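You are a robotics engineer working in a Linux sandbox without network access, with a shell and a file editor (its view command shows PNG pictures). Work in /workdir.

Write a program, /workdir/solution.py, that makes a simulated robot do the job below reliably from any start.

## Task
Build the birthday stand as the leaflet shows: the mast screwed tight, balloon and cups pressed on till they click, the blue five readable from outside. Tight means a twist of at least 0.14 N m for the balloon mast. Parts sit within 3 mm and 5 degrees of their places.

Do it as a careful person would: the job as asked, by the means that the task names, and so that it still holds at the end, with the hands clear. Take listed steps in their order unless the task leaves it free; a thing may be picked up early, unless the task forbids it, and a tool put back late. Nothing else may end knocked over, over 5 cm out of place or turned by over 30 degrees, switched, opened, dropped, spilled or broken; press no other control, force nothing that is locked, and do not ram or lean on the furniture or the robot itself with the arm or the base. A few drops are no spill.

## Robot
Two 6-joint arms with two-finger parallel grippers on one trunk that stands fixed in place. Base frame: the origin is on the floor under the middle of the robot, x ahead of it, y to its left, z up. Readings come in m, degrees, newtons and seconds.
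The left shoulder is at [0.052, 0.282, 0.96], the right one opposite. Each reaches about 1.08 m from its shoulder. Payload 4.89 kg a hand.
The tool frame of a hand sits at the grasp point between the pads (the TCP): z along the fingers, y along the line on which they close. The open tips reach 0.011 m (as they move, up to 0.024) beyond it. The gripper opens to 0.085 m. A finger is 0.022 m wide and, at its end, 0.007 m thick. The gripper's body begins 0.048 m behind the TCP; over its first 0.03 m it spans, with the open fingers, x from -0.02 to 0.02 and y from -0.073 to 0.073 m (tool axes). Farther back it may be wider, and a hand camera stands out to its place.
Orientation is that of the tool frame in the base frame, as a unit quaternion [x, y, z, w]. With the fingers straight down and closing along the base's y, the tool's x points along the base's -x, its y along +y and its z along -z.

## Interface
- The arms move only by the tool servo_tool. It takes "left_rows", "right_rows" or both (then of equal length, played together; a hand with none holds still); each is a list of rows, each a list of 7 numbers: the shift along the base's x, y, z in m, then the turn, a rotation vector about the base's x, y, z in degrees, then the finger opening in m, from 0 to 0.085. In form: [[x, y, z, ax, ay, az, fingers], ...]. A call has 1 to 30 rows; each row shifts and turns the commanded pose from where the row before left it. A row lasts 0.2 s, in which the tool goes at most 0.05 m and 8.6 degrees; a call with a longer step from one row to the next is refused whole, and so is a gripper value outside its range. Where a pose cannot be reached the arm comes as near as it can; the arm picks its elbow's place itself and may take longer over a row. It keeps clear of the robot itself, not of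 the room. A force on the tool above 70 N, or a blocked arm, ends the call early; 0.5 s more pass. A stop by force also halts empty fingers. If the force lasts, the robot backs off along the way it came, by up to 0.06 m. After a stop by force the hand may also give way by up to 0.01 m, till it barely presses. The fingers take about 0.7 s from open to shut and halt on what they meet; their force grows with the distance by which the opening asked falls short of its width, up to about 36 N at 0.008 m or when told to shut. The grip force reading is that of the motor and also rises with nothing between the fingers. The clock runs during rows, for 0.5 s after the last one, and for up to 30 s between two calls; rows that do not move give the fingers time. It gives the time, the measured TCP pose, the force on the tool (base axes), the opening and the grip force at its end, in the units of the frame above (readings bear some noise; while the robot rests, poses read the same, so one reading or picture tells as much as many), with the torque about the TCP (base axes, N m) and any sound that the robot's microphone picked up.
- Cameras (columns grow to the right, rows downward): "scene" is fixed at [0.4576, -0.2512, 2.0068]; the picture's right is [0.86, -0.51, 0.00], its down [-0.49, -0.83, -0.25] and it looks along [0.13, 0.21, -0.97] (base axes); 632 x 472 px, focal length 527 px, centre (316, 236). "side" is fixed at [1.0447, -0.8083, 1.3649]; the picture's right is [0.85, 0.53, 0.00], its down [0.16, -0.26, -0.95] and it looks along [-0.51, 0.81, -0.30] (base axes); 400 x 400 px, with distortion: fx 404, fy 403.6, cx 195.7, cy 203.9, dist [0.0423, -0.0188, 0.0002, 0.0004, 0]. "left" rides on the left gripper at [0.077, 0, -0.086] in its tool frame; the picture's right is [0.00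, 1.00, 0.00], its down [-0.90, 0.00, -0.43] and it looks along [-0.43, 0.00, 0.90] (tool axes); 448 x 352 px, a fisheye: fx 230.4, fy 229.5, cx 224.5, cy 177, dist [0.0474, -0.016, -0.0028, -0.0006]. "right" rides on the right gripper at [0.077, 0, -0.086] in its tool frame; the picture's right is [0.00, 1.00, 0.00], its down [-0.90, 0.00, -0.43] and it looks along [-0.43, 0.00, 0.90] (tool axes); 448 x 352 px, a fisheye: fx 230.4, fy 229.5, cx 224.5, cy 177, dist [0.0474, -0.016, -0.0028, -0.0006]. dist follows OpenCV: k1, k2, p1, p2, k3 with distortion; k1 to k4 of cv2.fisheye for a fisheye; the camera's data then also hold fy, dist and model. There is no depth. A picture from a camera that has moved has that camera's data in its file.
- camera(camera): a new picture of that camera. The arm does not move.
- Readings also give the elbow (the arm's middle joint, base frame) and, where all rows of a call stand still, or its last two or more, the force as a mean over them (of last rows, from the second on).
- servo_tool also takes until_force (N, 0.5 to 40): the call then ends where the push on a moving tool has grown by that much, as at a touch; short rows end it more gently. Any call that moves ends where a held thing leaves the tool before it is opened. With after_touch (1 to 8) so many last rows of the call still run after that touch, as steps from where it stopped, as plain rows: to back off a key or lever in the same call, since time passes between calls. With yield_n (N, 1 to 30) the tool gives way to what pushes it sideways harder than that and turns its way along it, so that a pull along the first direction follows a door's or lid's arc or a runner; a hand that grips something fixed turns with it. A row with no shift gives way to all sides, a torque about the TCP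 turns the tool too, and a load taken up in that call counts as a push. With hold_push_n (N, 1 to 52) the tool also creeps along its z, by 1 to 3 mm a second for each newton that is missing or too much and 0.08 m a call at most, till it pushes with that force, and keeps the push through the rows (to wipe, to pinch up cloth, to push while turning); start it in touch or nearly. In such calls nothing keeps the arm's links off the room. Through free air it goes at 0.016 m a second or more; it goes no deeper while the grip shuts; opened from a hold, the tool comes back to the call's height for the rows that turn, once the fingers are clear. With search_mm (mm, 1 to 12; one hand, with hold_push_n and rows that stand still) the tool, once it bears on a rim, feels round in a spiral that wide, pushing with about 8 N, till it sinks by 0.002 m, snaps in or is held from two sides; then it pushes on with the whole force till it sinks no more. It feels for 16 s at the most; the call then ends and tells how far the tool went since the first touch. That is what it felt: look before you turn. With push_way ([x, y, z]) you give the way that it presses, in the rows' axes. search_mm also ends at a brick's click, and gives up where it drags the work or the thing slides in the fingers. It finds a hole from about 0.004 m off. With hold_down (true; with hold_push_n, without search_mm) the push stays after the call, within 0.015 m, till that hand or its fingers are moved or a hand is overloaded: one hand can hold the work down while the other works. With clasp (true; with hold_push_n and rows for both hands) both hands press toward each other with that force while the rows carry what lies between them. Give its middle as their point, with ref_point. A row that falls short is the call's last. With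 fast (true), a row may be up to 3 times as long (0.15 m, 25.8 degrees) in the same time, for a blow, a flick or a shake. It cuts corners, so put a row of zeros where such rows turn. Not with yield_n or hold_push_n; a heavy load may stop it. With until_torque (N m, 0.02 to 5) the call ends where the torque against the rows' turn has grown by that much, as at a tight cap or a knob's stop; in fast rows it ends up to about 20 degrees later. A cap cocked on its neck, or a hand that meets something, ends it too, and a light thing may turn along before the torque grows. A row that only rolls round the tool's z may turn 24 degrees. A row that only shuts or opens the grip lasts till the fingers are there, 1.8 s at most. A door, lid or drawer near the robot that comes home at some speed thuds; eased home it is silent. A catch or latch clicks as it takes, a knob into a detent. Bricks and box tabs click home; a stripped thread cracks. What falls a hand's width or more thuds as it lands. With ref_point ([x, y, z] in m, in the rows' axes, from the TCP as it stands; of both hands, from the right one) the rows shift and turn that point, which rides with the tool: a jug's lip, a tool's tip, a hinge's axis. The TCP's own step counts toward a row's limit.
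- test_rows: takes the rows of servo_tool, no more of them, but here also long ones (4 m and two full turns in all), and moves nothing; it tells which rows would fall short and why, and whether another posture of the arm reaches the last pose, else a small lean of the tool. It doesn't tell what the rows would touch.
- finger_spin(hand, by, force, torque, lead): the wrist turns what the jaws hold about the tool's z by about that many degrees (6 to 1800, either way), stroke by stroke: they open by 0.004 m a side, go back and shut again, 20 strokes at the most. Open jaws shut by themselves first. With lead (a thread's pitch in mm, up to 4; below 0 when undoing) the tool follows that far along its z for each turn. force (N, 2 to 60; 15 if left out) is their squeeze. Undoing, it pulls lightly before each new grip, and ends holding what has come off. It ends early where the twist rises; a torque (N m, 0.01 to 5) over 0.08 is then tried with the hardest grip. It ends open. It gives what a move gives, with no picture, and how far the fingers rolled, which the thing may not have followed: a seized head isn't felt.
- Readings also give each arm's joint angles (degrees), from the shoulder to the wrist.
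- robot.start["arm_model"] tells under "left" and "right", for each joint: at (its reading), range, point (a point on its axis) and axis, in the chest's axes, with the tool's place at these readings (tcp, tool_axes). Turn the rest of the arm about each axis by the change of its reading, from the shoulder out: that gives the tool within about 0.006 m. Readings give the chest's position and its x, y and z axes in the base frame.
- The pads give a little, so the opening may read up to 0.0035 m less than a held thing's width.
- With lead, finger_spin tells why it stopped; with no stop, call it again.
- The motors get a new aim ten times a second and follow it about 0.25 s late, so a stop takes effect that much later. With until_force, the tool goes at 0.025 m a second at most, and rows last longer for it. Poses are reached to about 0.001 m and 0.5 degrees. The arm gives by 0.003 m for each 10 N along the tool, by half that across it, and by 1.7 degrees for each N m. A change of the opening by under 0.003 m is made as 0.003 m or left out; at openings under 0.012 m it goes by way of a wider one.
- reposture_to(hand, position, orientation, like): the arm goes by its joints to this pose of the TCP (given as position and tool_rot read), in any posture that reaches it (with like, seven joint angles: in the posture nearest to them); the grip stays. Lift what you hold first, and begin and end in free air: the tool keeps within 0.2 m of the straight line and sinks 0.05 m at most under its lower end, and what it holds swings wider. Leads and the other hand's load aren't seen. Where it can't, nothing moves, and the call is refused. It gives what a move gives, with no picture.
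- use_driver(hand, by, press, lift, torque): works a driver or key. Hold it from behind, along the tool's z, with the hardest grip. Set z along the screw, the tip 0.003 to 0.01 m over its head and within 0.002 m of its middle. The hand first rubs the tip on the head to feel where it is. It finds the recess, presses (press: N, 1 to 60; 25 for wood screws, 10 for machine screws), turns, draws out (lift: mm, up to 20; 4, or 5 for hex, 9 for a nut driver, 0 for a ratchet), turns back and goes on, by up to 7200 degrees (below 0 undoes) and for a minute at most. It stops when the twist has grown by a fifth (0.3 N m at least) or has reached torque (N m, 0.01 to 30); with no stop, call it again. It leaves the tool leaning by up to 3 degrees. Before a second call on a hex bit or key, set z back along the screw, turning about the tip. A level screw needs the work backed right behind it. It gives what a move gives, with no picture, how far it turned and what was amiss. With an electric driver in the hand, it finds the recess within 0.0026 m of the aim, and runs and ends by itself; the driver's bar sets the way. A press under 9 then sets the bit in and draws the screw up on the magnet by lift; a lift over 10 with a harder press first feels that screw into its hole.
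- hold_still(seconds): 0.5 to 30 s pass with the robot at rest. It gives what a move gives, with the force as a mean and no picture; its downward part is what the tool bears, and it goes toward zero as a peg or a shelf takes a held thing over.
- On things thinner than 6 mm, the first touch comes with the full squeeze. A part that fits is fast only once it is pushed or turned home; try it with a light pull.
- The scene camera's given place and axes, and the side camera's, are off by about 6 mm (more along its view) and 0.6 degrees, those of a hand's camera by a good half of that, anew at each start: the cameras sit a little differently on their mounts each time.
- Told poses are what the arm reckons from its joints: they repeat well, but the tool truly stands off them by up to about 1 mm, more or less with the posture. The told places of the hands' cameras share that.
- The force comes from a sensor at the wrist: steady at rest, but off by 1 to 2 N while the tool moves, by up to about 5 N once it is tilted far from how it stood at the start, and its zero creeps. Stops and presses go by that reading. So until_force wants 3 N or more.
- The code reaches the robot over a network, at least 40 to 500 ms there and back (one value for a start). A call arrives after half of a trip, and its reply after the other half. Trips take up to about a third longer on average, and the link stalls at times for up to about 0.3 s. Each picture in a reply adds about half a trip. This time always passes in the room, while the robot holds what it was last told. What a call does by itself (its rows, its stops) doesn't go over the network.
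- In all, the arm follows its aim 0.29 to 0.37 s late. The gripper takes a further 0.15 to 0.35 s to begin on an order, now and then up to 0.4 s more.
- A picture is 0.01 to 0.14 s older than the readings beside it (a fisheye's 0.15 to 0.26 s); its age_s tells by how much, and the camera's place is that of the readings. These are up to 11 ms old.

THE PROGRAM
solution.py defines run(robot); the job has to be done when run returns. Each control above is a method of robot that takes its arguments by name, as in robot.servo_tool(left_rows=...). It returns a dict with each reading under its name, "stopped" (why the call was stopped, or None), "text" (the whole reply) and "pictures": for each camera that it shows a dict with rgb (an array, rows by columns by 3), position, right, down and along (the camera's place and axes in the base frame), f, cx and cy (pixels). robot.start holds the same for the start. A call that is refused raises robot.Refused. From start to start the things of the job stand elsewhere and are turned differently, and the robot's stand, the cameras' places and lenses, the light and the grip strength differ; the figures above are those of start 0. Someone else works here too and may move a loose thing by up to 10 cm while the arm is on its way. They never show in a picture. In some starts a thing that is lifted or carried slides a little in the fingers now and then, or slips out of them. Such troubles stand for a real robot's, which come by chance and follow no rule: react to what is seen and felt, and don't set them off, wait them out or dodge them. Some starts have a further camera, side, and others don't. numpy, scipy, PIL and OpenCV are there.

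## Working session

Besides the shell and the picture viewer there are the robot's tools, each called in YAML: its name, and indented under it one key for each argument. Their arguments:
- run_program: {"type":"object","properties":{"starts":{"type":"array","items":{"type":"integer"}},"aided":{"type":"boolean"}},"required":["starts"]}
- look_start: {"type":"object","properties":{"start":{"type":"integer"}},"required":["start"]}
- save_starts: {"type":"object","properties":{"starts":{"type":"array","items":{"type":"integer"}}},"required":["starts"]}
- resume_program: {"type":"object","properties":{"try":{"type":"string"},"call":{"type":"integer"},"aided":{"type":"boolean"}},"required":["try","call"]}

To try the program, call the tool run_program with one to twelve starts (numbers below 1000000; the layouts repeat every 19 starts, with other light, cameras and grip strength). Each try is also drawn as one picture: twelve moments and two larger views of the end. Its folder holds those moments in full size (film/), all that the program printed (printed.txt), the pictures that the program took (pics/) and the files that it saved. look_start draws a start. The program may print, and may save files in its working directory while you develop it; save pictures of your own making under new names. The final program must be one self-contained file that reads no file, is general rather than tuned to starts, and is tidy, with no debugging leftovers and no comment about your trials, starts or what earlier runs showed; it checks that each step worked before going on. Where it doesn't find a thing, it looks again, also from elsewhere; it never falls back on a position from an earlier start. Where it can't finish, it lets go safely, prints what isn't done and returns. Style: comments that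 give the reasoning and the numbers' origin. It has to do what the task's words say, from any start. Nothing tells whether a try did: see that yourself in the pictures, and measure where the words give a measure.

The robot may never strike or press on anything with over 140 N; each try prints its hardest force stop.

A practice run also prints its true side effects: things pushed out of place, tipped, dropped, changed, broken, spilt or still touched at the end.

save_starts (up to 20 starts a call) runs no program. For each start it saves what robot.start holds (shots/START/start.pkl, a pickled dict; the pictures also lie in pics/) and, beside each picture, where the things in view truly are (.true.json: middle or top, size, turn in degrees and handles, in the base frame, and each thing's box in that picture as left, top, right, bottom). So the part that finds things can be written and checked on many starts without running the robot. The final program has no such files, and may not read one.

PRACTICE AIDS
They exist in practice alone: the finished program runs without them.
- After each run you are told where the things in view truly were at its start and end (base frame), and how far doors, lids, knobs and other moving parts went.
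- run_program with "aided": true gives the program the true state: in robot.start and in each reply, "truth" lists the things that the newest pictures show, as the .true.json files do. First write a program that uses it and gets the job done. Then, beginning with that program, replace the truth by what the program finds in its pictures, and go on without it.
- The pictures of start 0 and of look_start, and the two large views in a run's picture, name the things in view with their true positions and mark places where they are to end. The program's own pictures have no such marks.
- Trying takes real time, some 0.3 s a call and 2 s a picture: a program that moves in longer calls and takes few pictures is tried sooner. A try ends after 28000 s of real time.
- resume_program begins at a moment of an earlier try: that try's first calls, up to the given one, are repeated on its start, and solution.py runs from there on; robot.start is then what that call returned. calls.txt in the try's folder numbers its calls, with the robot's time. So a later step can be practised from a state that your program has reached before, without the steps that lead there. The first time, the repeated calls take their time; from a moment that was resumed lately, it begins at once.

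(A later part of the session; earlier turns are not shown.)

View /workdir/v/a.png

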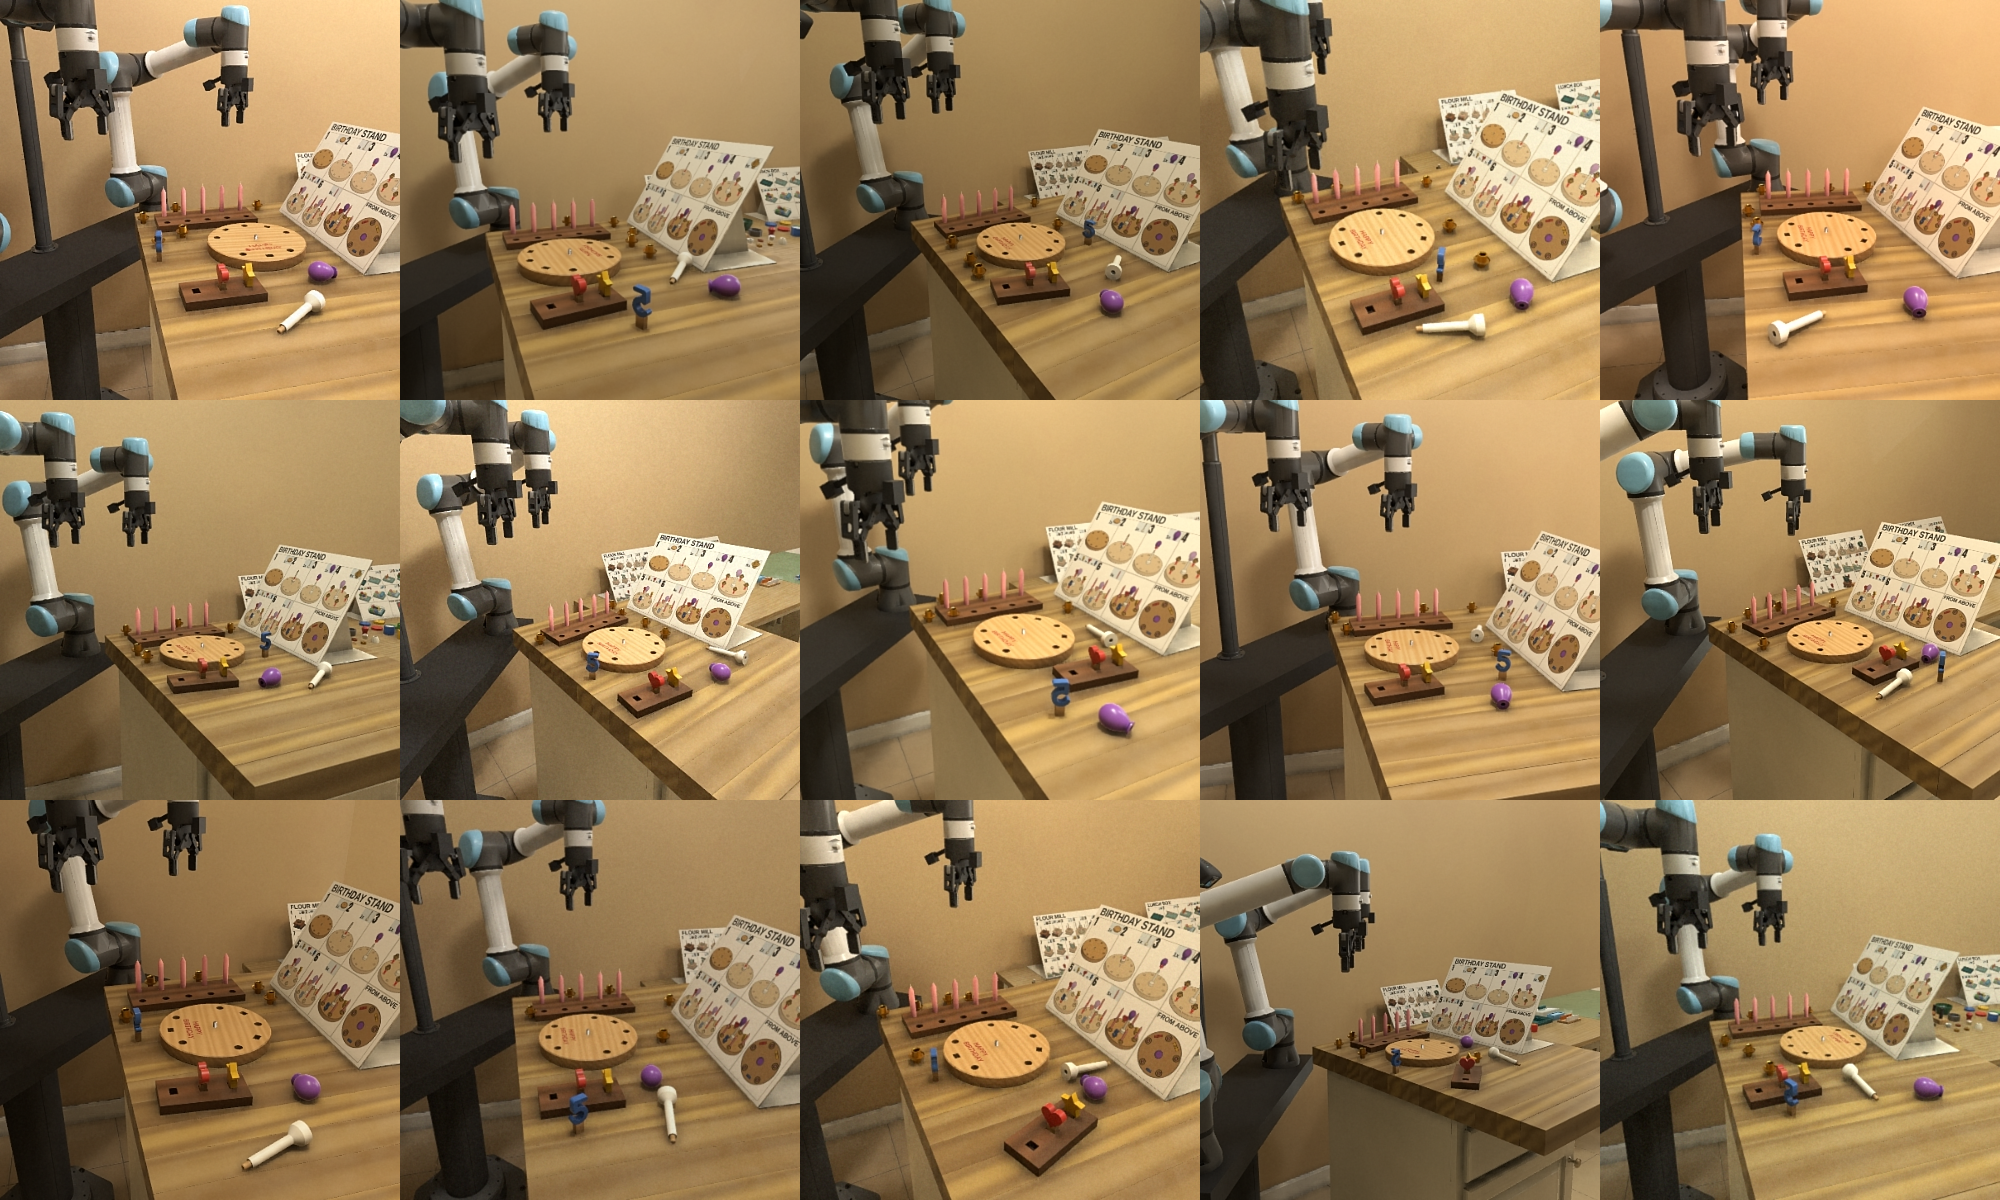

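```bash
mkdir -p /workdir/src /workdir/exp; cd /workdir
cat > exp/base0.py <<'E'
import numpy as np, pickle, time, cv2
from scipy.spatial.transform import Rotation as Rot
DOWN=np.array([[-1.,0,0],[0,1,0],[0,0,-1]])
def rz(d): return Rot.from_euler('z',d,degrees=True).as_matrix()
def ry(d): return Rot.from_euler('y',d,degrees=True).as_matrix()
def rx(d): return Rot.from_euler('x',d,degrees=True).as_matrix()
class B:
    def __init__(s,robot):
        s.r=robot; s.last=robot.start; s.shots=[]; s.w={'left':0.085,'right':0.085}
    def pose(s,h): return np.array(s.last[h+'_position']),Rot.from_quat(s.last[h+'_tool_rot']).as_matrix()
    def call(s,name,**k):
        r=getattr(s.r,name)(**k)
        if 'left_position' in r: s.last=r
        return r
    def go(s,h,p,R=None,w=None,step=0.045,astep=8,**k):
        p0,R0=s.pose(h)
        if R is None: R=R0
        if w is not None: s.w[h]=w
        d=np.array(p)-p0; rv=Rot.from_matrix(R@R0.T).as_rotvec(degrees=True)
        n=int(max(1,np.ceil(np.linalg.norm(d)/step),np.ceil(np.linalg.norm(rv)/astep)))
        rows=[[*(d/n),*(rv/n),s.w[h]]]*n
        rows=[[float(x) for x in r] for r in rows]
        while rows:
            r=s.call('servo_tool',**{h+'_rows':rows[:30]},**k); rows=rows[30:]
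            if r['stopped']: print('STOP',r['stopped']); break
        return r
    def shot(s,c,tag=''):
        r=s.call('camera',camera=c); p=r['pictures'][c]
        s.shots.append(dict(tag=tag,cam=c,pic=p,read={k:v for k,v in r.items() if k!='pictures'}))
        return p
    def save(s): pickle.dump(s.shots,open('shots.pkl','wb'))
E
cat > exp/e1.py <<'E'
def run(robot):
    b=B(robot)
    print(robot.start['truth'] if 'truth' in robot.start else None)
    t=time.time()
    r=b.go('left',[0.35,0.45,1.3]); print(r['text'],list(r),list(r['pictures']),time.time()-t)
    r=b.go('right',[0.69,0.0,1.2]); print(r['text'],list(r['pictures']),time.time()-t)
    r=robot.camera(camera='right'); print(r['text'],list(r),time.time()-t)
    r=robot.test_rows(right_rows=[[0.3,0,0,0,0,0,0.08]]); print(r)
    b.shot('right','stand')
    b.go('right',[0.69,0.016,1.06]); b.shot('right','stand close')
    # leaflet
    b.go('right',[0.69,0.0,1.2])
    b.go('right',[0.74,0.10,1.2],rz(45)@ry(-10)@DOWN); b.shot('right','leaflet')
    b.go('right',[0.72,0.16,1.16],rz(45)@ry(-10)@DOWN); b.shot('right','leaflet')
    b.go('right',[0.83,0.03,1.16],rz(45)@ry(-25)@DOWN); b.shot('right','leaflet')
    b.go('right',[0.69,0.0,1.2],DOWN)
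    b.go('right',[0.485,-0.093,1.2]);b.go('right',[0.485,-0.093,1.03]); b.shot('right','cup')
    b.go('right',[0.533,-0.152,1.15]);b.go('right',[0.533,-0.152,1.07],rz(35)@DOWN); b.shot('right','five')
    b.go('right',[0.533,-0.152,1.15]);b.go('right',[0.727,-0.214,1.15]);b.go('right',[0.727,-0.214,1.07],rz(45)@DOWN); b.shot('right','heart')
    b.go('right',[0.727,-0.214,1.15]);b.go('right',[0.873,-0.215,1.15],DOWN);b.go('right',[0.873,-0.215,1.04],DOWN); b.shot('right','mast')
    b.go('right',[0.85,-0.06,1.06],DOWN); b.shot('right','balloon')
    b.shot('scene'); b.shot('side')
    b.save()
E
cat exp/base0.py exp/e1.py > solution.py
```

```text
(no output)
```

run_program:
  starts: [0]
  aided: true

```text
start 0: the program ran to its end; ended at 33 s after 33 calls; force stops 0; side effects: none; picture: runs/003_start0/film.png
truly, at the start (base frame, m): birthday stand middle [0.69, 0.016, 0.989], turned 43.0 degrees; birthday candle middle [0.391, 0.056, 1.021], turned -45.0 degrees; birthday candle middle [0.431, 0.095, 1.021], turned -45.0 degrees; birthday candle middle [0.47, 0.135, 1.021], turned -45.0 degrees; birthday candle middle [0.51, 0.175, 1.021], turned -45.0 degrees; birthday candle middle [0.549, 0.214, 1.021], turned -45.0 degrees; wooden five middle [0.533, -0.152, 1.004], turned -55.0 degrees; wooden heart middle [0.727, -0.214, 1.003], turned -45.0 degrees; wooden star middle [0.762, -0.178, 1.004], turned -45.0 degrees; candle cup middle [0.501, -0.013, 0.985], turned 125.0 degrees; candle cup middle [0.571, 0.289, 0.985], turned 2.0 degrees; candle cup middle [0.375, 0.134, 0.985], turned 155.0 degrees; candle cup middle [0.349, 0.015, 0.985], turned 149.0 degrees; candle cup middle [0.485, -0.093, 0.985], turned -36.0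 degrees; balloon mast middle [0.873, -0.215, 0.982], turned -50.0 degrees; wooden balloon middle [0.865, -0.052, 0.989], turned -43.0 degrees
truly, at the end (base frame, m): birthday stand middle [0.69, 0.016, 0.989], turned 43.0 degrees; birthday candle middle [0.391, 0.056, 1.021], turned -45.0 degrees; birthday candle middle [0.431, 0.095, 1.021], turned -45.0 degrees; birthday candle middle [0.47, 0.135, 1.021], turned -45.0 degrees; birthday candle middle [0.51, 0.175, 1.021], turned -45.0 degrees; birthday candle middle [0.549, 0.214, 1.021], turned -45.0 degrees; wooden five middle [0.533, -0.152, 1.004], turned -55.0 degrees; wooden heart middle [0.727, -0.214, 1.003], turned -45.0 degrees; wooden star middle [0.762, -0.178, 1.004], turned -45.0 degrees; candle cup middle [0.501, -0.013, 0.985], turned 125.0 degrees; candle cup middle [0.571, 0.289, 0.985], turned 2.0 degrees; candle cup middle [0.375, 0.134, 0.985], turned 155.0 degrees; candle cup middle [0.349, 0.015, 0.985], turned 149.0 degrees; candle cup middle [0.485, -0.093, 0.985], turned -36.0 degrees; balloon mast middle [0.873, -0.215, 0.982], turned -50.0 degrees; wooden balloon middle [0.865, -0.052, 0.989], turned -43.0 degrees
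l short': 'row 1 (row 1: joint 3 at its end (1 is at the shoulder); short by 0.281 m and 0.0 degrees; no clear posture reaches the last pose from here)', 'truth': [{'name': 'birthday stand', 'centre': [0.69, 0.016, 0.989], 'size': [0.23, 0.23, 0.038], 'yaw': 43.0, 'tilt': 0, 'foot_top_z': [0.97, 1.008]}, {'name': 'birthday candle', 'centre': [0.391, 0.056, 1.021], 'size': [0.013, 0.013, 0.092], 'yaw': -45.0, 'tilt': 0, 'foot_top_z': [0.975, 1.067]}, {'name': 'birthday candle', 'centre': [0.431, 0.095, 1.021], 'size': [0.013, 0.013, 0.092], 'yaw': -45.0, 'tilt': 0, 'foot_top_z': [0.975, 1.067]}, {'name': 'birthday candle', 'centre': [0.47, 0.135, 1.021], 'size': [0.013, 0.013, 0.092], 'yaw': -45.0, 'tilt': 0, 'foot_top_z': [0.975, 1.067]}, {'name': 'birthday candle', 'centre': [0.51, 0.175, 1.021], 'size': [0.013, 0.013, 0.092], 'yaw': -45.0, 'tilt': 0, 'foot_top_z': [0.975, 1.067]}, {'name': 'birthday candle', 'centre': [0.549, 0.214, 1.021], 'size': [0.013, 0.013, 0.092], 'yaw': -45.0, 'tilt': 0, 'foot_top_z': [0.975, 1.067]}, {'name': 'wooden five', 'centre': [0.533, -0.152, 1.004], 'size': [0.032, 0.012, 0.068], 'yaw': -55.0, 'tilt': 0, 'foot_top_z': [0.97, 1.038]}, {'name': 'wooden heart', 'centre': [0.727, -0.214, 1.003], 'size': [0.042, 0.012, 0.055], 'yaw': -45.0, 'tilt': 0, 'foot_top_z': [0.975, 1.03]}, {'name': 'wooden star', 'centre': [0.762, -0.178, 1.004], 'size': [0.044, 0.012, 0.058], 'yaw': -45.0, 'tilt': 0, 'foot_top_z': [0.975, 1.033]}, {'name': 'candle cup', 'centre': [0.501, -0.013, 0.985], 'size': [0.032, 0.032, 0.031], 'yaw': 125.0, 'tilt': 0, 'foot_top_z': [0.97, 1.001]}, {'name': 'candle cup', 'centre': [0.571, 0.289, 0.985], 'size': [0.032, 0.032, 0.031], 'yaw': 2.0, 'tilt': 0, 'foot_top_z': [0.97, 1.001]}, {'name': 'candle cup', 'centre': [0.375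, 0.134, 0.985], 'size': [0.032, 0.032, 0.031], 'yaw': 155.0, 'tilt': 0, 'foot_top_z': [0.97, 1.001]}, {'name': 'candle cup', 'centre': [0.349, 0.015, 0.985], 'size': [0.032, 0.032, 0.031], 'yaw': 149.0, 'tilt': 0, 'foot_top_z': [0.97, 1.001]}, {'name': 'candle cup', 'centre': [0.485, -0.093, 0.985], 'size': [0.032, 0.032, 0.031], 'yaw': -36.0, 'tilt': 0, 'foot_top_z': [0.97, 1.001]}, {'name': 'balloon mast', 'centre': [0.873, -0.215, 0.982], 'size': [0.034, 0.034, 0.112], 'yaw': -50.0, 'tilt': 97, 'foot_top_z': [0.956, 1.008]}, {'name': 'wooden balloon', 'centre': [0.865, -0.052, 0.989], 'size': [0.042, 0.04, 0.054], 'yaw': -43.0, 'tilt': 79, 'foot_top_z': [0.964, 1.013]}], 'pictures': {}}
```

```bash
cd /workdir/runs/003_start0; ls . pics film; cut -c1-700 printed.txt | tail -n +2 | head -80; cat calls.txt | cut -c1-150 | head -12
```

```text
.:
calls.txt
film
film.png
pics
printed.txt
shots.pkl
solution.py

film:
00_0s.png
01_5s.png
02_5s.png
03_11s.png
04_17s.png
05_22s.png
06_22s.png
07_27s.png
08_32s.png
09_32s.png
10_32s.png
11_33s.png

pics:
000_left.json
000_left.png
000_right.json
000_right.png
000_scene.json
000_scene.png
000_side.json
000_side.png
003_right.json
003_right.png
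005_right.json
005_right.png
008_right.json
008_right.png
011_right.json
011_right.png
014_right.json
014_right.png
016_right.json
016_right.png
021_right.json
021_right.png
024_right.json
024_right.png
029_right.json
029_right.png
034_right.json
034_right.png
036_right.json
036_right.png
038_scene.json
038_scene.png
039_side.json
039_side.png
t: 1.9
left_position: [0.3498, 0.4499, 1.3005]
left_tool_rot: [-0.001, 1.0, -0.002, 0.002]
left_force: [0.3, -0.1, 0.1]
left_wrist_torque: [0.03, 0.05, -0.01]
left_gripper_width: 0.0851
left_grip_force: 0.0
left_joint angles: [-33.5, -25.2, 0.0, 84.9, 59.8, 89.7, -33.4]
left_elbow: [-0.0869, 0.314, 1.345]
right_position: [0.4162, -0.2274, 1.2576]
right_tool_rot: [-0.001, 1.0, 0.001, 0.0]
right_force: [0.7, 0.2, -0.2]
right_wrist_torque: [-0.03, 0.13, 0.0]
right_gripper_width: 0.0851
right_grip_force: 0.0
right_joint angles: [9.0, -12.2, 0.0, 83.7, 71.5, 89.9, 8.9]
right_elbow: [-0.03, -0.427, 1.3752]
left joints allow a turn about the tool's z of: [140.0, -200.0]
chest position: [0.0002, -0.0001, 0.9598]
chest axes: [[1.0, 0.0001, 0.0], [-0.0001, 1.0, 0.0], [0.0, 0.0, 1.0]] ['stopped', 'text', 't', 'left_position', 'left_tool_rot', 'left_force', 'left_wrist_torque', 'left_gripper_width', 'left_grip_force', 'left_joint angles', 'left_elbow', 'right_position', 'right_tool_rot', 'right_force', 'right_wrist_torque', 'right_gripper_width', 'right_grip_force', 'right_joint angles', 'right_elbow', "left joints allow a turn about the tool's z of", 'chest position', 'chest axes', 'truth', 'pictures'] [] 0.6789014339447021
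t: 4.5
left_position: [0.3504, 0.45, 1.3004]
left_tool_rot: [-0.001, 1.0, 0.0, 0.0]
left_force: [0.1, 0.0, 0.2]
left_wrist_torque: [0.01, 0.01, 0.0]
left_gripper_width: 0.0851
left_grip_force: 0.0
left_joint angles: [-33.2, -25.0, 0.0, 84.8, 59.8, 90.0, -33.1]
left_elbow: [-0.087, 0.316, 1.3452]
right_position: [0.6897, 0.0008, 1.1999]
right_tool_rot: [-0.001, 1.0, 0.001, -0.001]
right_force: [1.1, -0.6, 0.1]
right_wrist_torque: [0.09, 0.16, 0.01]
right_gripper_width: 0.0851
right_grip_force: 0.0
right_joint angles: [23.5, 44.0, 0.0, 19.3, 63.3, 89.9, 23.5]
right_elbow: [0.3281, -0.296, 1.2661]
right joints allow a turn about the tool's z of: [150.0, -190.0]
chest position: [0.0004, -0.0, 0.9598]
chest axes: [[1.0, 0.0002, -0.0002], [-0.0002, 1.0, -0.0001], [0.0002, 0.0001, 1.0]] [] 1.6614696979522705
taken ['stopped', 'text', 'taken', 'truth', 'pictures'] 2.3232736587524414
{'stopped': None, 'text': 'right hand would fall short: row 1 (row 1: joint 3 at its end (1 is at the shoulder); short by 0.281 m and 0.0 degrees; no clear posture reaches the last pose from here)', 'right hand would fall short': 'row 1 (row 1: joint 3 at its end (1 is at the shoulder); short by 0.281 m and 0.0 degrees; no clear posture reaches the last pose from here)', 'truth': [{'name': 'birthday stand', 'centre': [0.69, 0.016, 0.989], 'size': [0.23, 0.23, 0.038], 'yaw': 43.0, 'tilt': 0, 'foot_top_z': [0.97, 1.008]}, {'name': 'birthday candle', 'centre': [0.391, 0.056, 1.021], 'size': [0.013, 0.013, 0.092], 'yaw': -45.0, 'tilt': 0, 'foot_top_z': [0.975, 1.067]}, {'name': 'birthday candle'
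1 1.9 s servo_tool
2 4.5 s servo_tool
3 4.7 s camera
4 4.9 s test_rows
5 5.0 s camera
6 6.6 s servo_tool
7 6.7 s camera
8 8.3 s servo_tool
9 9.6 s servo_tool
10 9.7 s camera
11 11.0 s servo_tool
12 11.2 s camera
```

```bash
cd /workdir; cat > mont.py <<'E'
import sys,cv2,numpy as np
def mont(ims,cols,scale=1.0,out='/workdir/v/a.png',labels=None):
    ims=[cv2.imread(i) if isinstance(i,str) else i for i in ims]
    ims=[cv2.resize(i,None,fx=scale,fy=scale,interpolation=cv2.INTER_CUBIC if scale>1 else cv2.INTER_AREA) for i in ims]
    h=max(i.shape[0] for i in ims); w=max(i.shape[1] for i in ims)
    rows=-(-len(ims)//cols); M=np.zeros((rows*h,cols*w,3),np.uint8)
    for k,i in enumerate(ims):
        y,x=k//cols*h,k%cols*w
        M[y:y+i.shape[0],x:x+i.shape[1]]=i if i.ndim==3 else i[...,None]
        if labels: cv2.putText(M,str(labels[k]),(x+3,y+14),0,0.5,(0,255,0),1)
    cv2.imwrite(out,M)
if __name__=='__main__':
    mont(sys.argv[3:],int(sys.argv[1]),float(sys.argv[2]),labels=[s.split('/')[-1][:-4] for s in sys.argv[3:]])
E
P=runs/003_start0/pics; python3 mont.py 3 1.45 $P/0{05,08,11,14,16,21,24,29,34}_right.png
```

```text
(no output)
```

View /workdir/v/a.png

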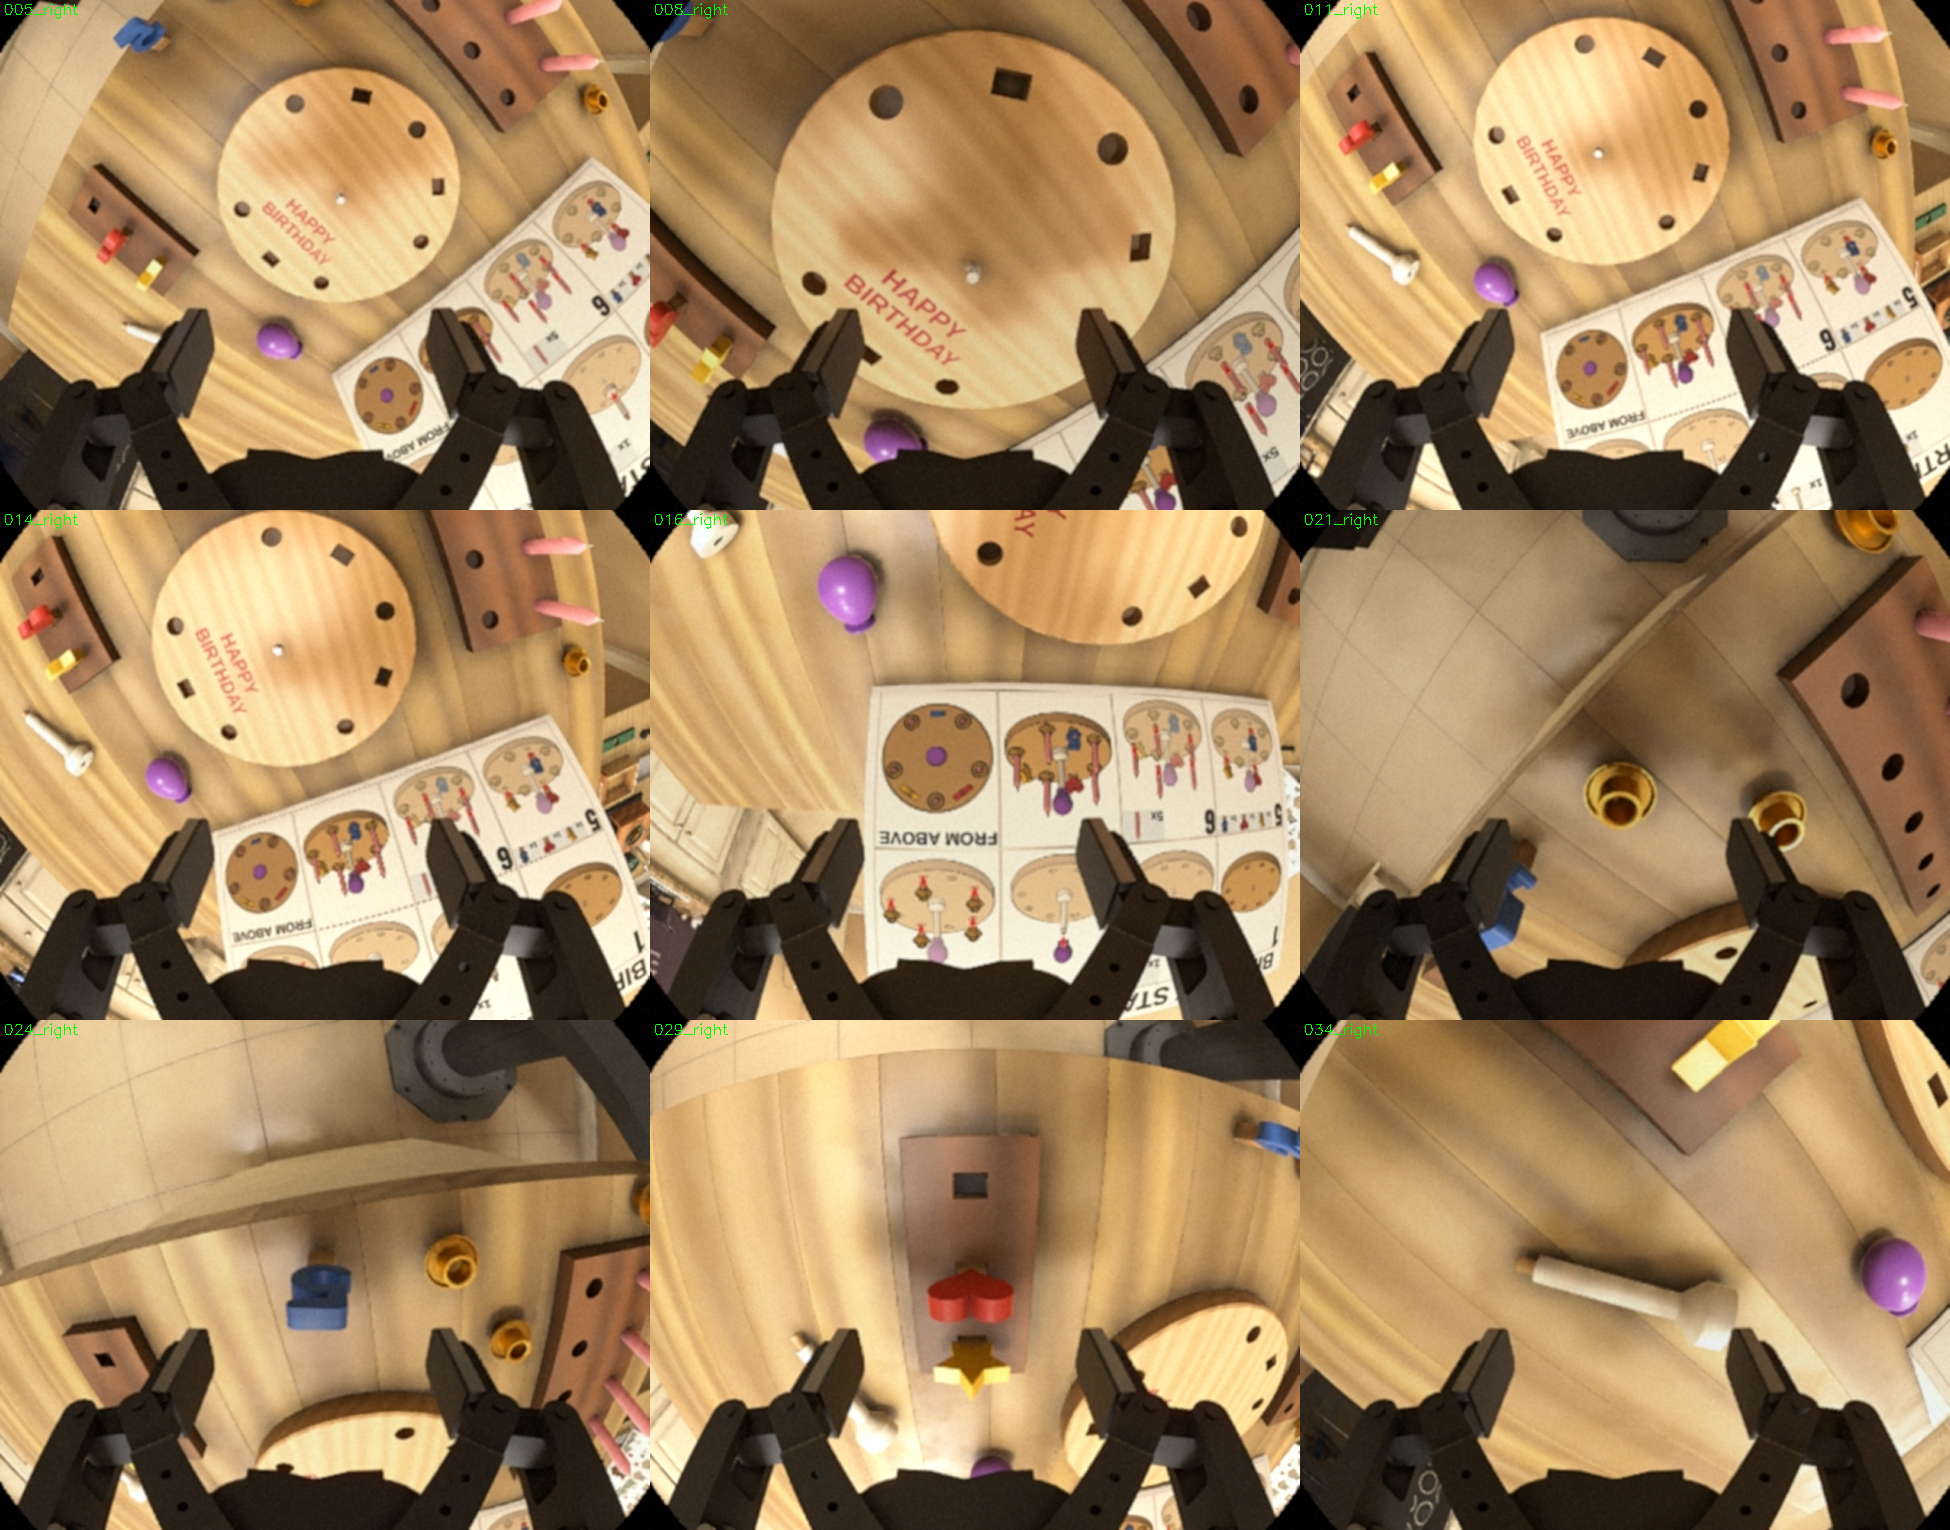

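```bash
cd /workdir; cat > exp/kin.py <<'E'
SIDE={'left':-1.,'right':1.}
EZ=np.array([0,0,1.])
def unit(v): return v/np.maximum(np.linalg.norm(v,axis=-1,keepdims=True),1e-12)
def ik(h,p,R):
    s=SIDE[h]; base=np.array([0.06,-0.42*s,0.96])
    z=R[...,2]; W=p-0.242*z-base
    rho=np.hypot(W[...,0],W[...,1]); phi=np.arctan2(W[...,1],W[...,0])-s*np.arcsin(np.clip(0.134/rho,-1,1))
    er=np.stack([np.cos(phi),np.sin(phi),0*phi],-1); el=np.cross(EZ,er)
    a=unit(np.cross(z,el)); c=W-0.1*a
    r=(c*er).sum(-1); hgt=c[...,2]; d2=r*r+hgt*hgt
    ce=(d2-0.425**2-0.392**2)/(2*0.425*0.392); e=np.arccos(np.clip(ce,-1,1))
    q2=np.arctan2(r,hgt)-np.arctan2(0.392*np.sin(e),0.425+0.392*np.cos(e))
    th=np.arctan2(-a[...,2],(a*er).sum(-1))
    q5=q2+e-th
    q6=np.arccos(np.clip(s*(z*el).sum(-1),-1,1))
    x=R[...,0]
    q7=np.arctan2(-s*(np.cross(-a,x)*z).sum(-1)*-1,(-a*x).sum(-1))
    return np.degrees(np.stack([s*phi,q2,e,q5,q6,q7],-1)),ce
def look_pose(target,dist,az,el):
    """camera at dist from target, looking along azimuth az and el degrees below horizontal, camera below/behind the tool"""
    v=np.array([np.cos(np.radians(az))*np.cos(np.radians(el)),np.sin(np.radians(az))*np.cos(np.radians(el)),-np.sin(np.radians(el))])
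    R=rz(az)@ry(-(90-el-25.5))@DOWN
    return np.array(target)-dist*v-R@np.array([0.077,0,-0.086]),R
E
cat exp/base0.py exp/kin.py > /tmp/k.py; cat >> /tmp/k.py <<'E'
np.set_printoptions(precision=1,suppress=True)
for i in (0,5,18):
    s=pickle.load(open(f'shots/{i}/start.pkl','rb'))
    for h in SIDE:
        print(ik(h,np.array(s[h+'_position']),Rot.from_quat(s[h+'_tool_rot']).as_matrix())[0],s[h+'_joint angles'])
E
python3 /tmp/k.py
```

```text
[ 3.3 -4.7 80.3 75.6 90.   3.4] [3.3, -4.7, 0.0, 80.3, 75.7, 90.0, 3.4]
[  9.  -12.2  83.8  71.5  89.9   8.9] [9.0, -12.2, 0.0, 83.7, 71.5, 89.9, 8.9]
[ 10.9 -10.5  82.8  72.3  89.9  11.1] [11.0, -10.5, 0.0, 82.8, 72.4, 89.9, 11.0]
[28.8 -4.2 73.3 69.3 89.8 28.9] [28.8, -4.2, 0.0, 73.4, 69.3, 89.8, 28.9]
[30.  -2.2 70.  67.8 90.  30. ] [30.0, -2.2, 0.0, 70.0, 67.8, 90.0, 30.0]
[ 12.9 -19.3  78.1  58.7  89.9  12.9] [12.9, -19.3, 0.0, 78.2, 58.8, 89.9, 12.9]
```

```bash
cd /workdir; cat > exp/e2.py <<'E'
def run(robot):
    np.set_printoptions(precision=1,suppress=True)
    b=B(robot)
    b.go('left',[0.35,0.45,1.3])
    def view(t,d,az,el,tag,h='right',up=1.14):
        p,R=look_pose(t,d,az,el); q,ce=ik(h,p,R)
        if ce>0.995: print('unreach',tag); return
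        p0,R0=b.pose(h)
        if p0[2]<up: b.go(h,[p0[0],p0[1],up])
        b.go(h,[p[0],p[1],max(up,p[2])],R); b.go(h,p,R); b.call('hold_still',seconds=0.5)
        print(tag,(p*1000).round(),q,b.last[h+'_joint angles'],(b.pose(h)[0]-p)*1000)
        b.shot(h,tag)
    S=[0.69,0.016,0.992]
    for az,el,d in [(30,60,0.22),(-30,64,0.22),(90,64,0.22),(150,90,0.22),(-100,90,0.22),(30,40,0.25),(0,75,0.17)]:
        view(S,d,az,el,'stand')
    view([0.69,0.016,1.0],0.125,30,40,'stud')
    view([0.485,-0.093,0.985],0.13,45,25,'cup')
    view([0.485,-0.093,0.985],0.13,45,60,'cup')
    view([0.533,-0.152,1.004],0.14,35,25,'five')
    view([0.727,-0.214,1.004],0.14,45,30,'heart')
    view([0.762,-0.178,1.004],0.15,10,35,'star')
    view([0.873,-0.215,0.982],0.15,-10,55,'mast')
    view([0.865,-0.052,0.989],0.14,-20,50,'balloon')
    view([0.391,0.056,1.03],0.16,80,35,'candle')
    # hands look at each other
    b.go('right',[0.45,-0.1,1.25],DOWN)
    p,R=look_pose([0.45,-0.1,1.33],0.33,-90,-5); print(ik('left',p,R))
    b.go('left',p,R); b.shot('left','hand'); b.shot('side','hand')
    b.go('right',[0.45,-0.1,1.25],rz(90)@DOWN); b.shot('left','hand')
    b.go('right',[0.45,-0.1,1.25],w=0.04);b.call('hold_still',seconds=1); b.shot('left','hand'); b.shot('right','w40')
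    b.go('right',[0.45,-0.1,1.25],w=0.013);b.call('hold_still',seconds=1); b.shot('left','hand'); b.shot('right','w13')
    b.save()
E
cat exp/base0.py exp/kin.py exp/e2.py > solution.py
cat > last.sh <<'E'
ls -d /workdir/runs/* | tail -1
E
```

```text
(no output)
```

run_program:
  starts: [0]

```text
start 0: the program ran to its end; ended at 115 s after 94 calls; force stops 0; side effects: none; picture: runs/004_start0/film.png
truly, at the start (base frame, m): birthday stand middle [0.69, 0.016, 0.989], turned 43.0 degrees; birthday candle middle [0.391, 0.056, 1.021], turned -45.0 degrees; birthday candle middle [0.431, 0.095, 1.021], turned -45.0 degrees; birthday candle middle [0.47, 0.135, 1.021], turned -45.0 degrees; birthday candle middle [0.51, 0.175, 1.021], turned -45.0 degrees; birthday candle middle [0.549, 0.214, 1.021], turned -45.0 degrees; wooden five middle [0.533, -0.152, 1.004], turned -55.0 degrees; wooden heart middle [0.727, -0.214, 1.003], turned -45.0 degrees; wooden star middle [0.762, -0.178, 1.004], turned -45.0 degrees; candle cup middle [0.501, -0.013, 0.985], turned 125.0 degrees; candle cup middle [0.571, 0.289, 0.985], turned 2.0 degrees; candle cup middle [0.375, 0.134, 0.985], turned 155.0 degrees; candle cup middle [0.349, 0.015, 0.985], turned 149.0 degrees; candle cup middle [0.485, -0.093, 0.985], turned -36.0 degrees; balloon mast middle [0.873, -0.215, 0.982], turned -50.0 degrees; wooden balloon middle [0.865, -0.052, 0.989], turned -43.0 degrees
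truly, at the end (base frame, m): birthday stand middle [0.69, 0.016, 0.989], turned 43.0 degrees; birthday candle middle [0.391, 0.056, 1.021], turned -45.0 degrees; birthday candle middle [0.431, 0.095, 1.021], turned -45.0 degrees; birthday candle middle [0.47, 0.135, 1.021], turned -45.0 degrees; birthday candle middle [0.51, 0.175, 1.021], turned -45.0 degrees; birthday candle middle [0.549, 0.214, 1.021], turned -45.0 degrees; wooden five middle [0.533, -0.152, 1.004], turned -55.0 degrees; wooden heart middle [0.727, -0.214, 1.003], turned -45.0 degrees; wooden star middle [0.762, -0.178, 1.004], turned -45.0 degrees; candle cup middle [0.501, -0.013, 0.985], turned 125.0 degrees; candle cup middle [0.571, 0.289, 0.985], turned 2.0 degrees; candle cup middle [0.375, 0.134, 0.985], turned 155.0 degrees; candle cup middle [0.349, 0.015, 0.985], turned 149.0 degrees; candle cup middle [0.485, -0.093, 0.985], turned -36.0 degrees; balloon mast middle [0.873, -0.215, 0.982], turned -50.0 degrees; wooden balloon middle [0.865, -0.052, 0.989], turned -43.0 degrees
stand [ 667.    3. 1103.] [24.3 30.7 57.8 92.9 89.6 -5.7] [24.2, 30.5, 0.0, 58.2, 93.5, 89.5, -5.9] [ 0.5 -0.6 -0.4]
stand [ 674.   25. 1104.] [25.9 37.1 46.  83.4 90.4 55.9] [25.8, 37.0, 0.0, 46.2, 83.5, 90.2, 55.8] [-0.  -0.3 -0.4]
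stand [ 690.   -3. 1104.] [ 23.2  36.5  46.9  83.7  89.5 -66.8] [23.1, 36.5, 0.0, 47.0, 83.7, 89.4, -66.7] [ 0.2 -0.2 -0.4]
stand [ 662.   32. 1101.] [  33.8   30.7   63.2  105.7  112.7 -118.6] [33.9, 30.6, 0.0, 63.5, 106.3, 112.8, -118.8] [ 0.3  0.2 -0.2]
stand [ 684.  -16. 1101.] [ 15.   24.5  72.3 108.3  67.  117.3] [25.6, 21.3, 0.0, 74.6, 121.2, 92.3, -175.2] [-12.5  27.5  38.7]
stand [ 616.  -27. 1106.] [ 22.8  12.6  90.6 127.5  87.   -6.5] [22.8, 12.6, 0.0, 90.4, 127.1, 87.0, -6.6] [-0.1 -0.2 -0.3]
stand [ 706.   16. 1058.] [22.8 49.2 29.7 69.3 85.9 22.5] [22.7, 49.2, 0.0, 29.8, 69.1, 85.7, 22.3] [ 0.2 -0.8  0.2]
stud [ 699.   21. 1034.] [ 23.9  28.   80.2 132.6  87.5  -5.6] [24.0, 27.7, 0.0, 80.7, 133.2, 87.7, -5.4] [-0.8  0.   0.8]
cup [ 482.  -96. 1023.] [ 13.9  -5.7 131.8 161.4  70.8 -25. ] [13.9, -5.9, 0.0, 131.7, 160.7, 70.8, -25.2] [-0.7 -0.3  0.7]
cup [ 498.  -80. 1018.] [ 23.1   6.7 102.8 113.6  88.3 -21.9] [23.1, 6.5, 0.0, 102.9, 113.8, 88.3, -21.8] [ 0.  -0.1  0.4]
five [ 523. -159. 1046.] [  6.4  -8.2 130.  157.7  72.3 -22.8] [6.4, -8.3, 0.0, 129.9, 157.1, 72.2, -23.2] [-0.6  0.2  0.7]
heart [ 721. -220. 1047.] [ -3.2  15.1  99.9 139.6  65.  -42.7] [-3.1, 15.2, 0.0, 99.6, 139.2, 65.3, -42.5] [ 0.1  0.3 -0.1]
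star [ 749. -180. 1053.] [  8.3  20.   91.6 141.2  89.2  -1.5] [8.4, 20.0, 0.0, 91.6, 140.8, 89.3, -1.4] [-1.   0.4 -0.1]
mast [ 877. -216. 1033.] [ 5.6 45.7 44.6 99.4 92.5 15.4] [5.6, 45.6, 0.0, 44.7, 99.5, 92.5, 15.3] [0.2 0.1 0.4]
balloon [ 871.  -54. 1032.] [18.1 55.2 28.3 95.1 98.9 37.2] [18.1, 55.1, 0.0, 28.4, 95.0, 99.0, 37.1] [-0.4 -0.5  0.8]
candle [ 387.   35. 1085.] [ 30.6  -4.1 112.4 128.5  68.1 -45.4] [30.6, -4.2, 0.0, 112.5, 128.8, 68.0, -45.2] [-0.2  0.4  0.6]
(array([  -9.3,  -13.5,   89.6,   52.8,   22.4, -115. ]), np.float64(0.007669798102608375))
```

```bash
cd /workdir; cat > dv.py <<'E'
import pickle,cv2,numpy as np,glob,os
from mont import mont
def last(): return sorted(glob.glob('/workdir/runs/*'))[-1]
def shots(d=None): return pickle.load(open((d or last())+'/shots.pkl','rb'))
def bgr(p): return np.ascontiguousarray(p['rgb'][...,::-1])
E
python3 -c "
from dv import *
S=shots()
print([(i,s['tag']) for i,s in enumerate(S)])
mont([bgr(s['pic'])[177-88:177+88,224-96:224+96][::-1,::-1] for s in S[7:16]],3,3.0)
mont([bgr(s['pic'])[::-1,::-1] for s in S[16:]],4,1.0,out='v/b.png')
"
```

```text
[(0, 'stand'), (1, 'stand'), (2, 'stand'), (3, 'stand'), (4, 'stand'), (5, 'stand'), (6, 'stand'), (7, 'stud'), (8, 'cup'), (9, 'cup'), (10, 'five'), (11, 'heart'), (12, 'star'), (13, 'mast'), (14, 'balloon'), (15, 'candle'), (16, 'hand'), (17, 'hand'), (18, 'hand'), (19, 'hand'), (20, 'w40'), (21, 'hand'), (22, 'w13')]
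```

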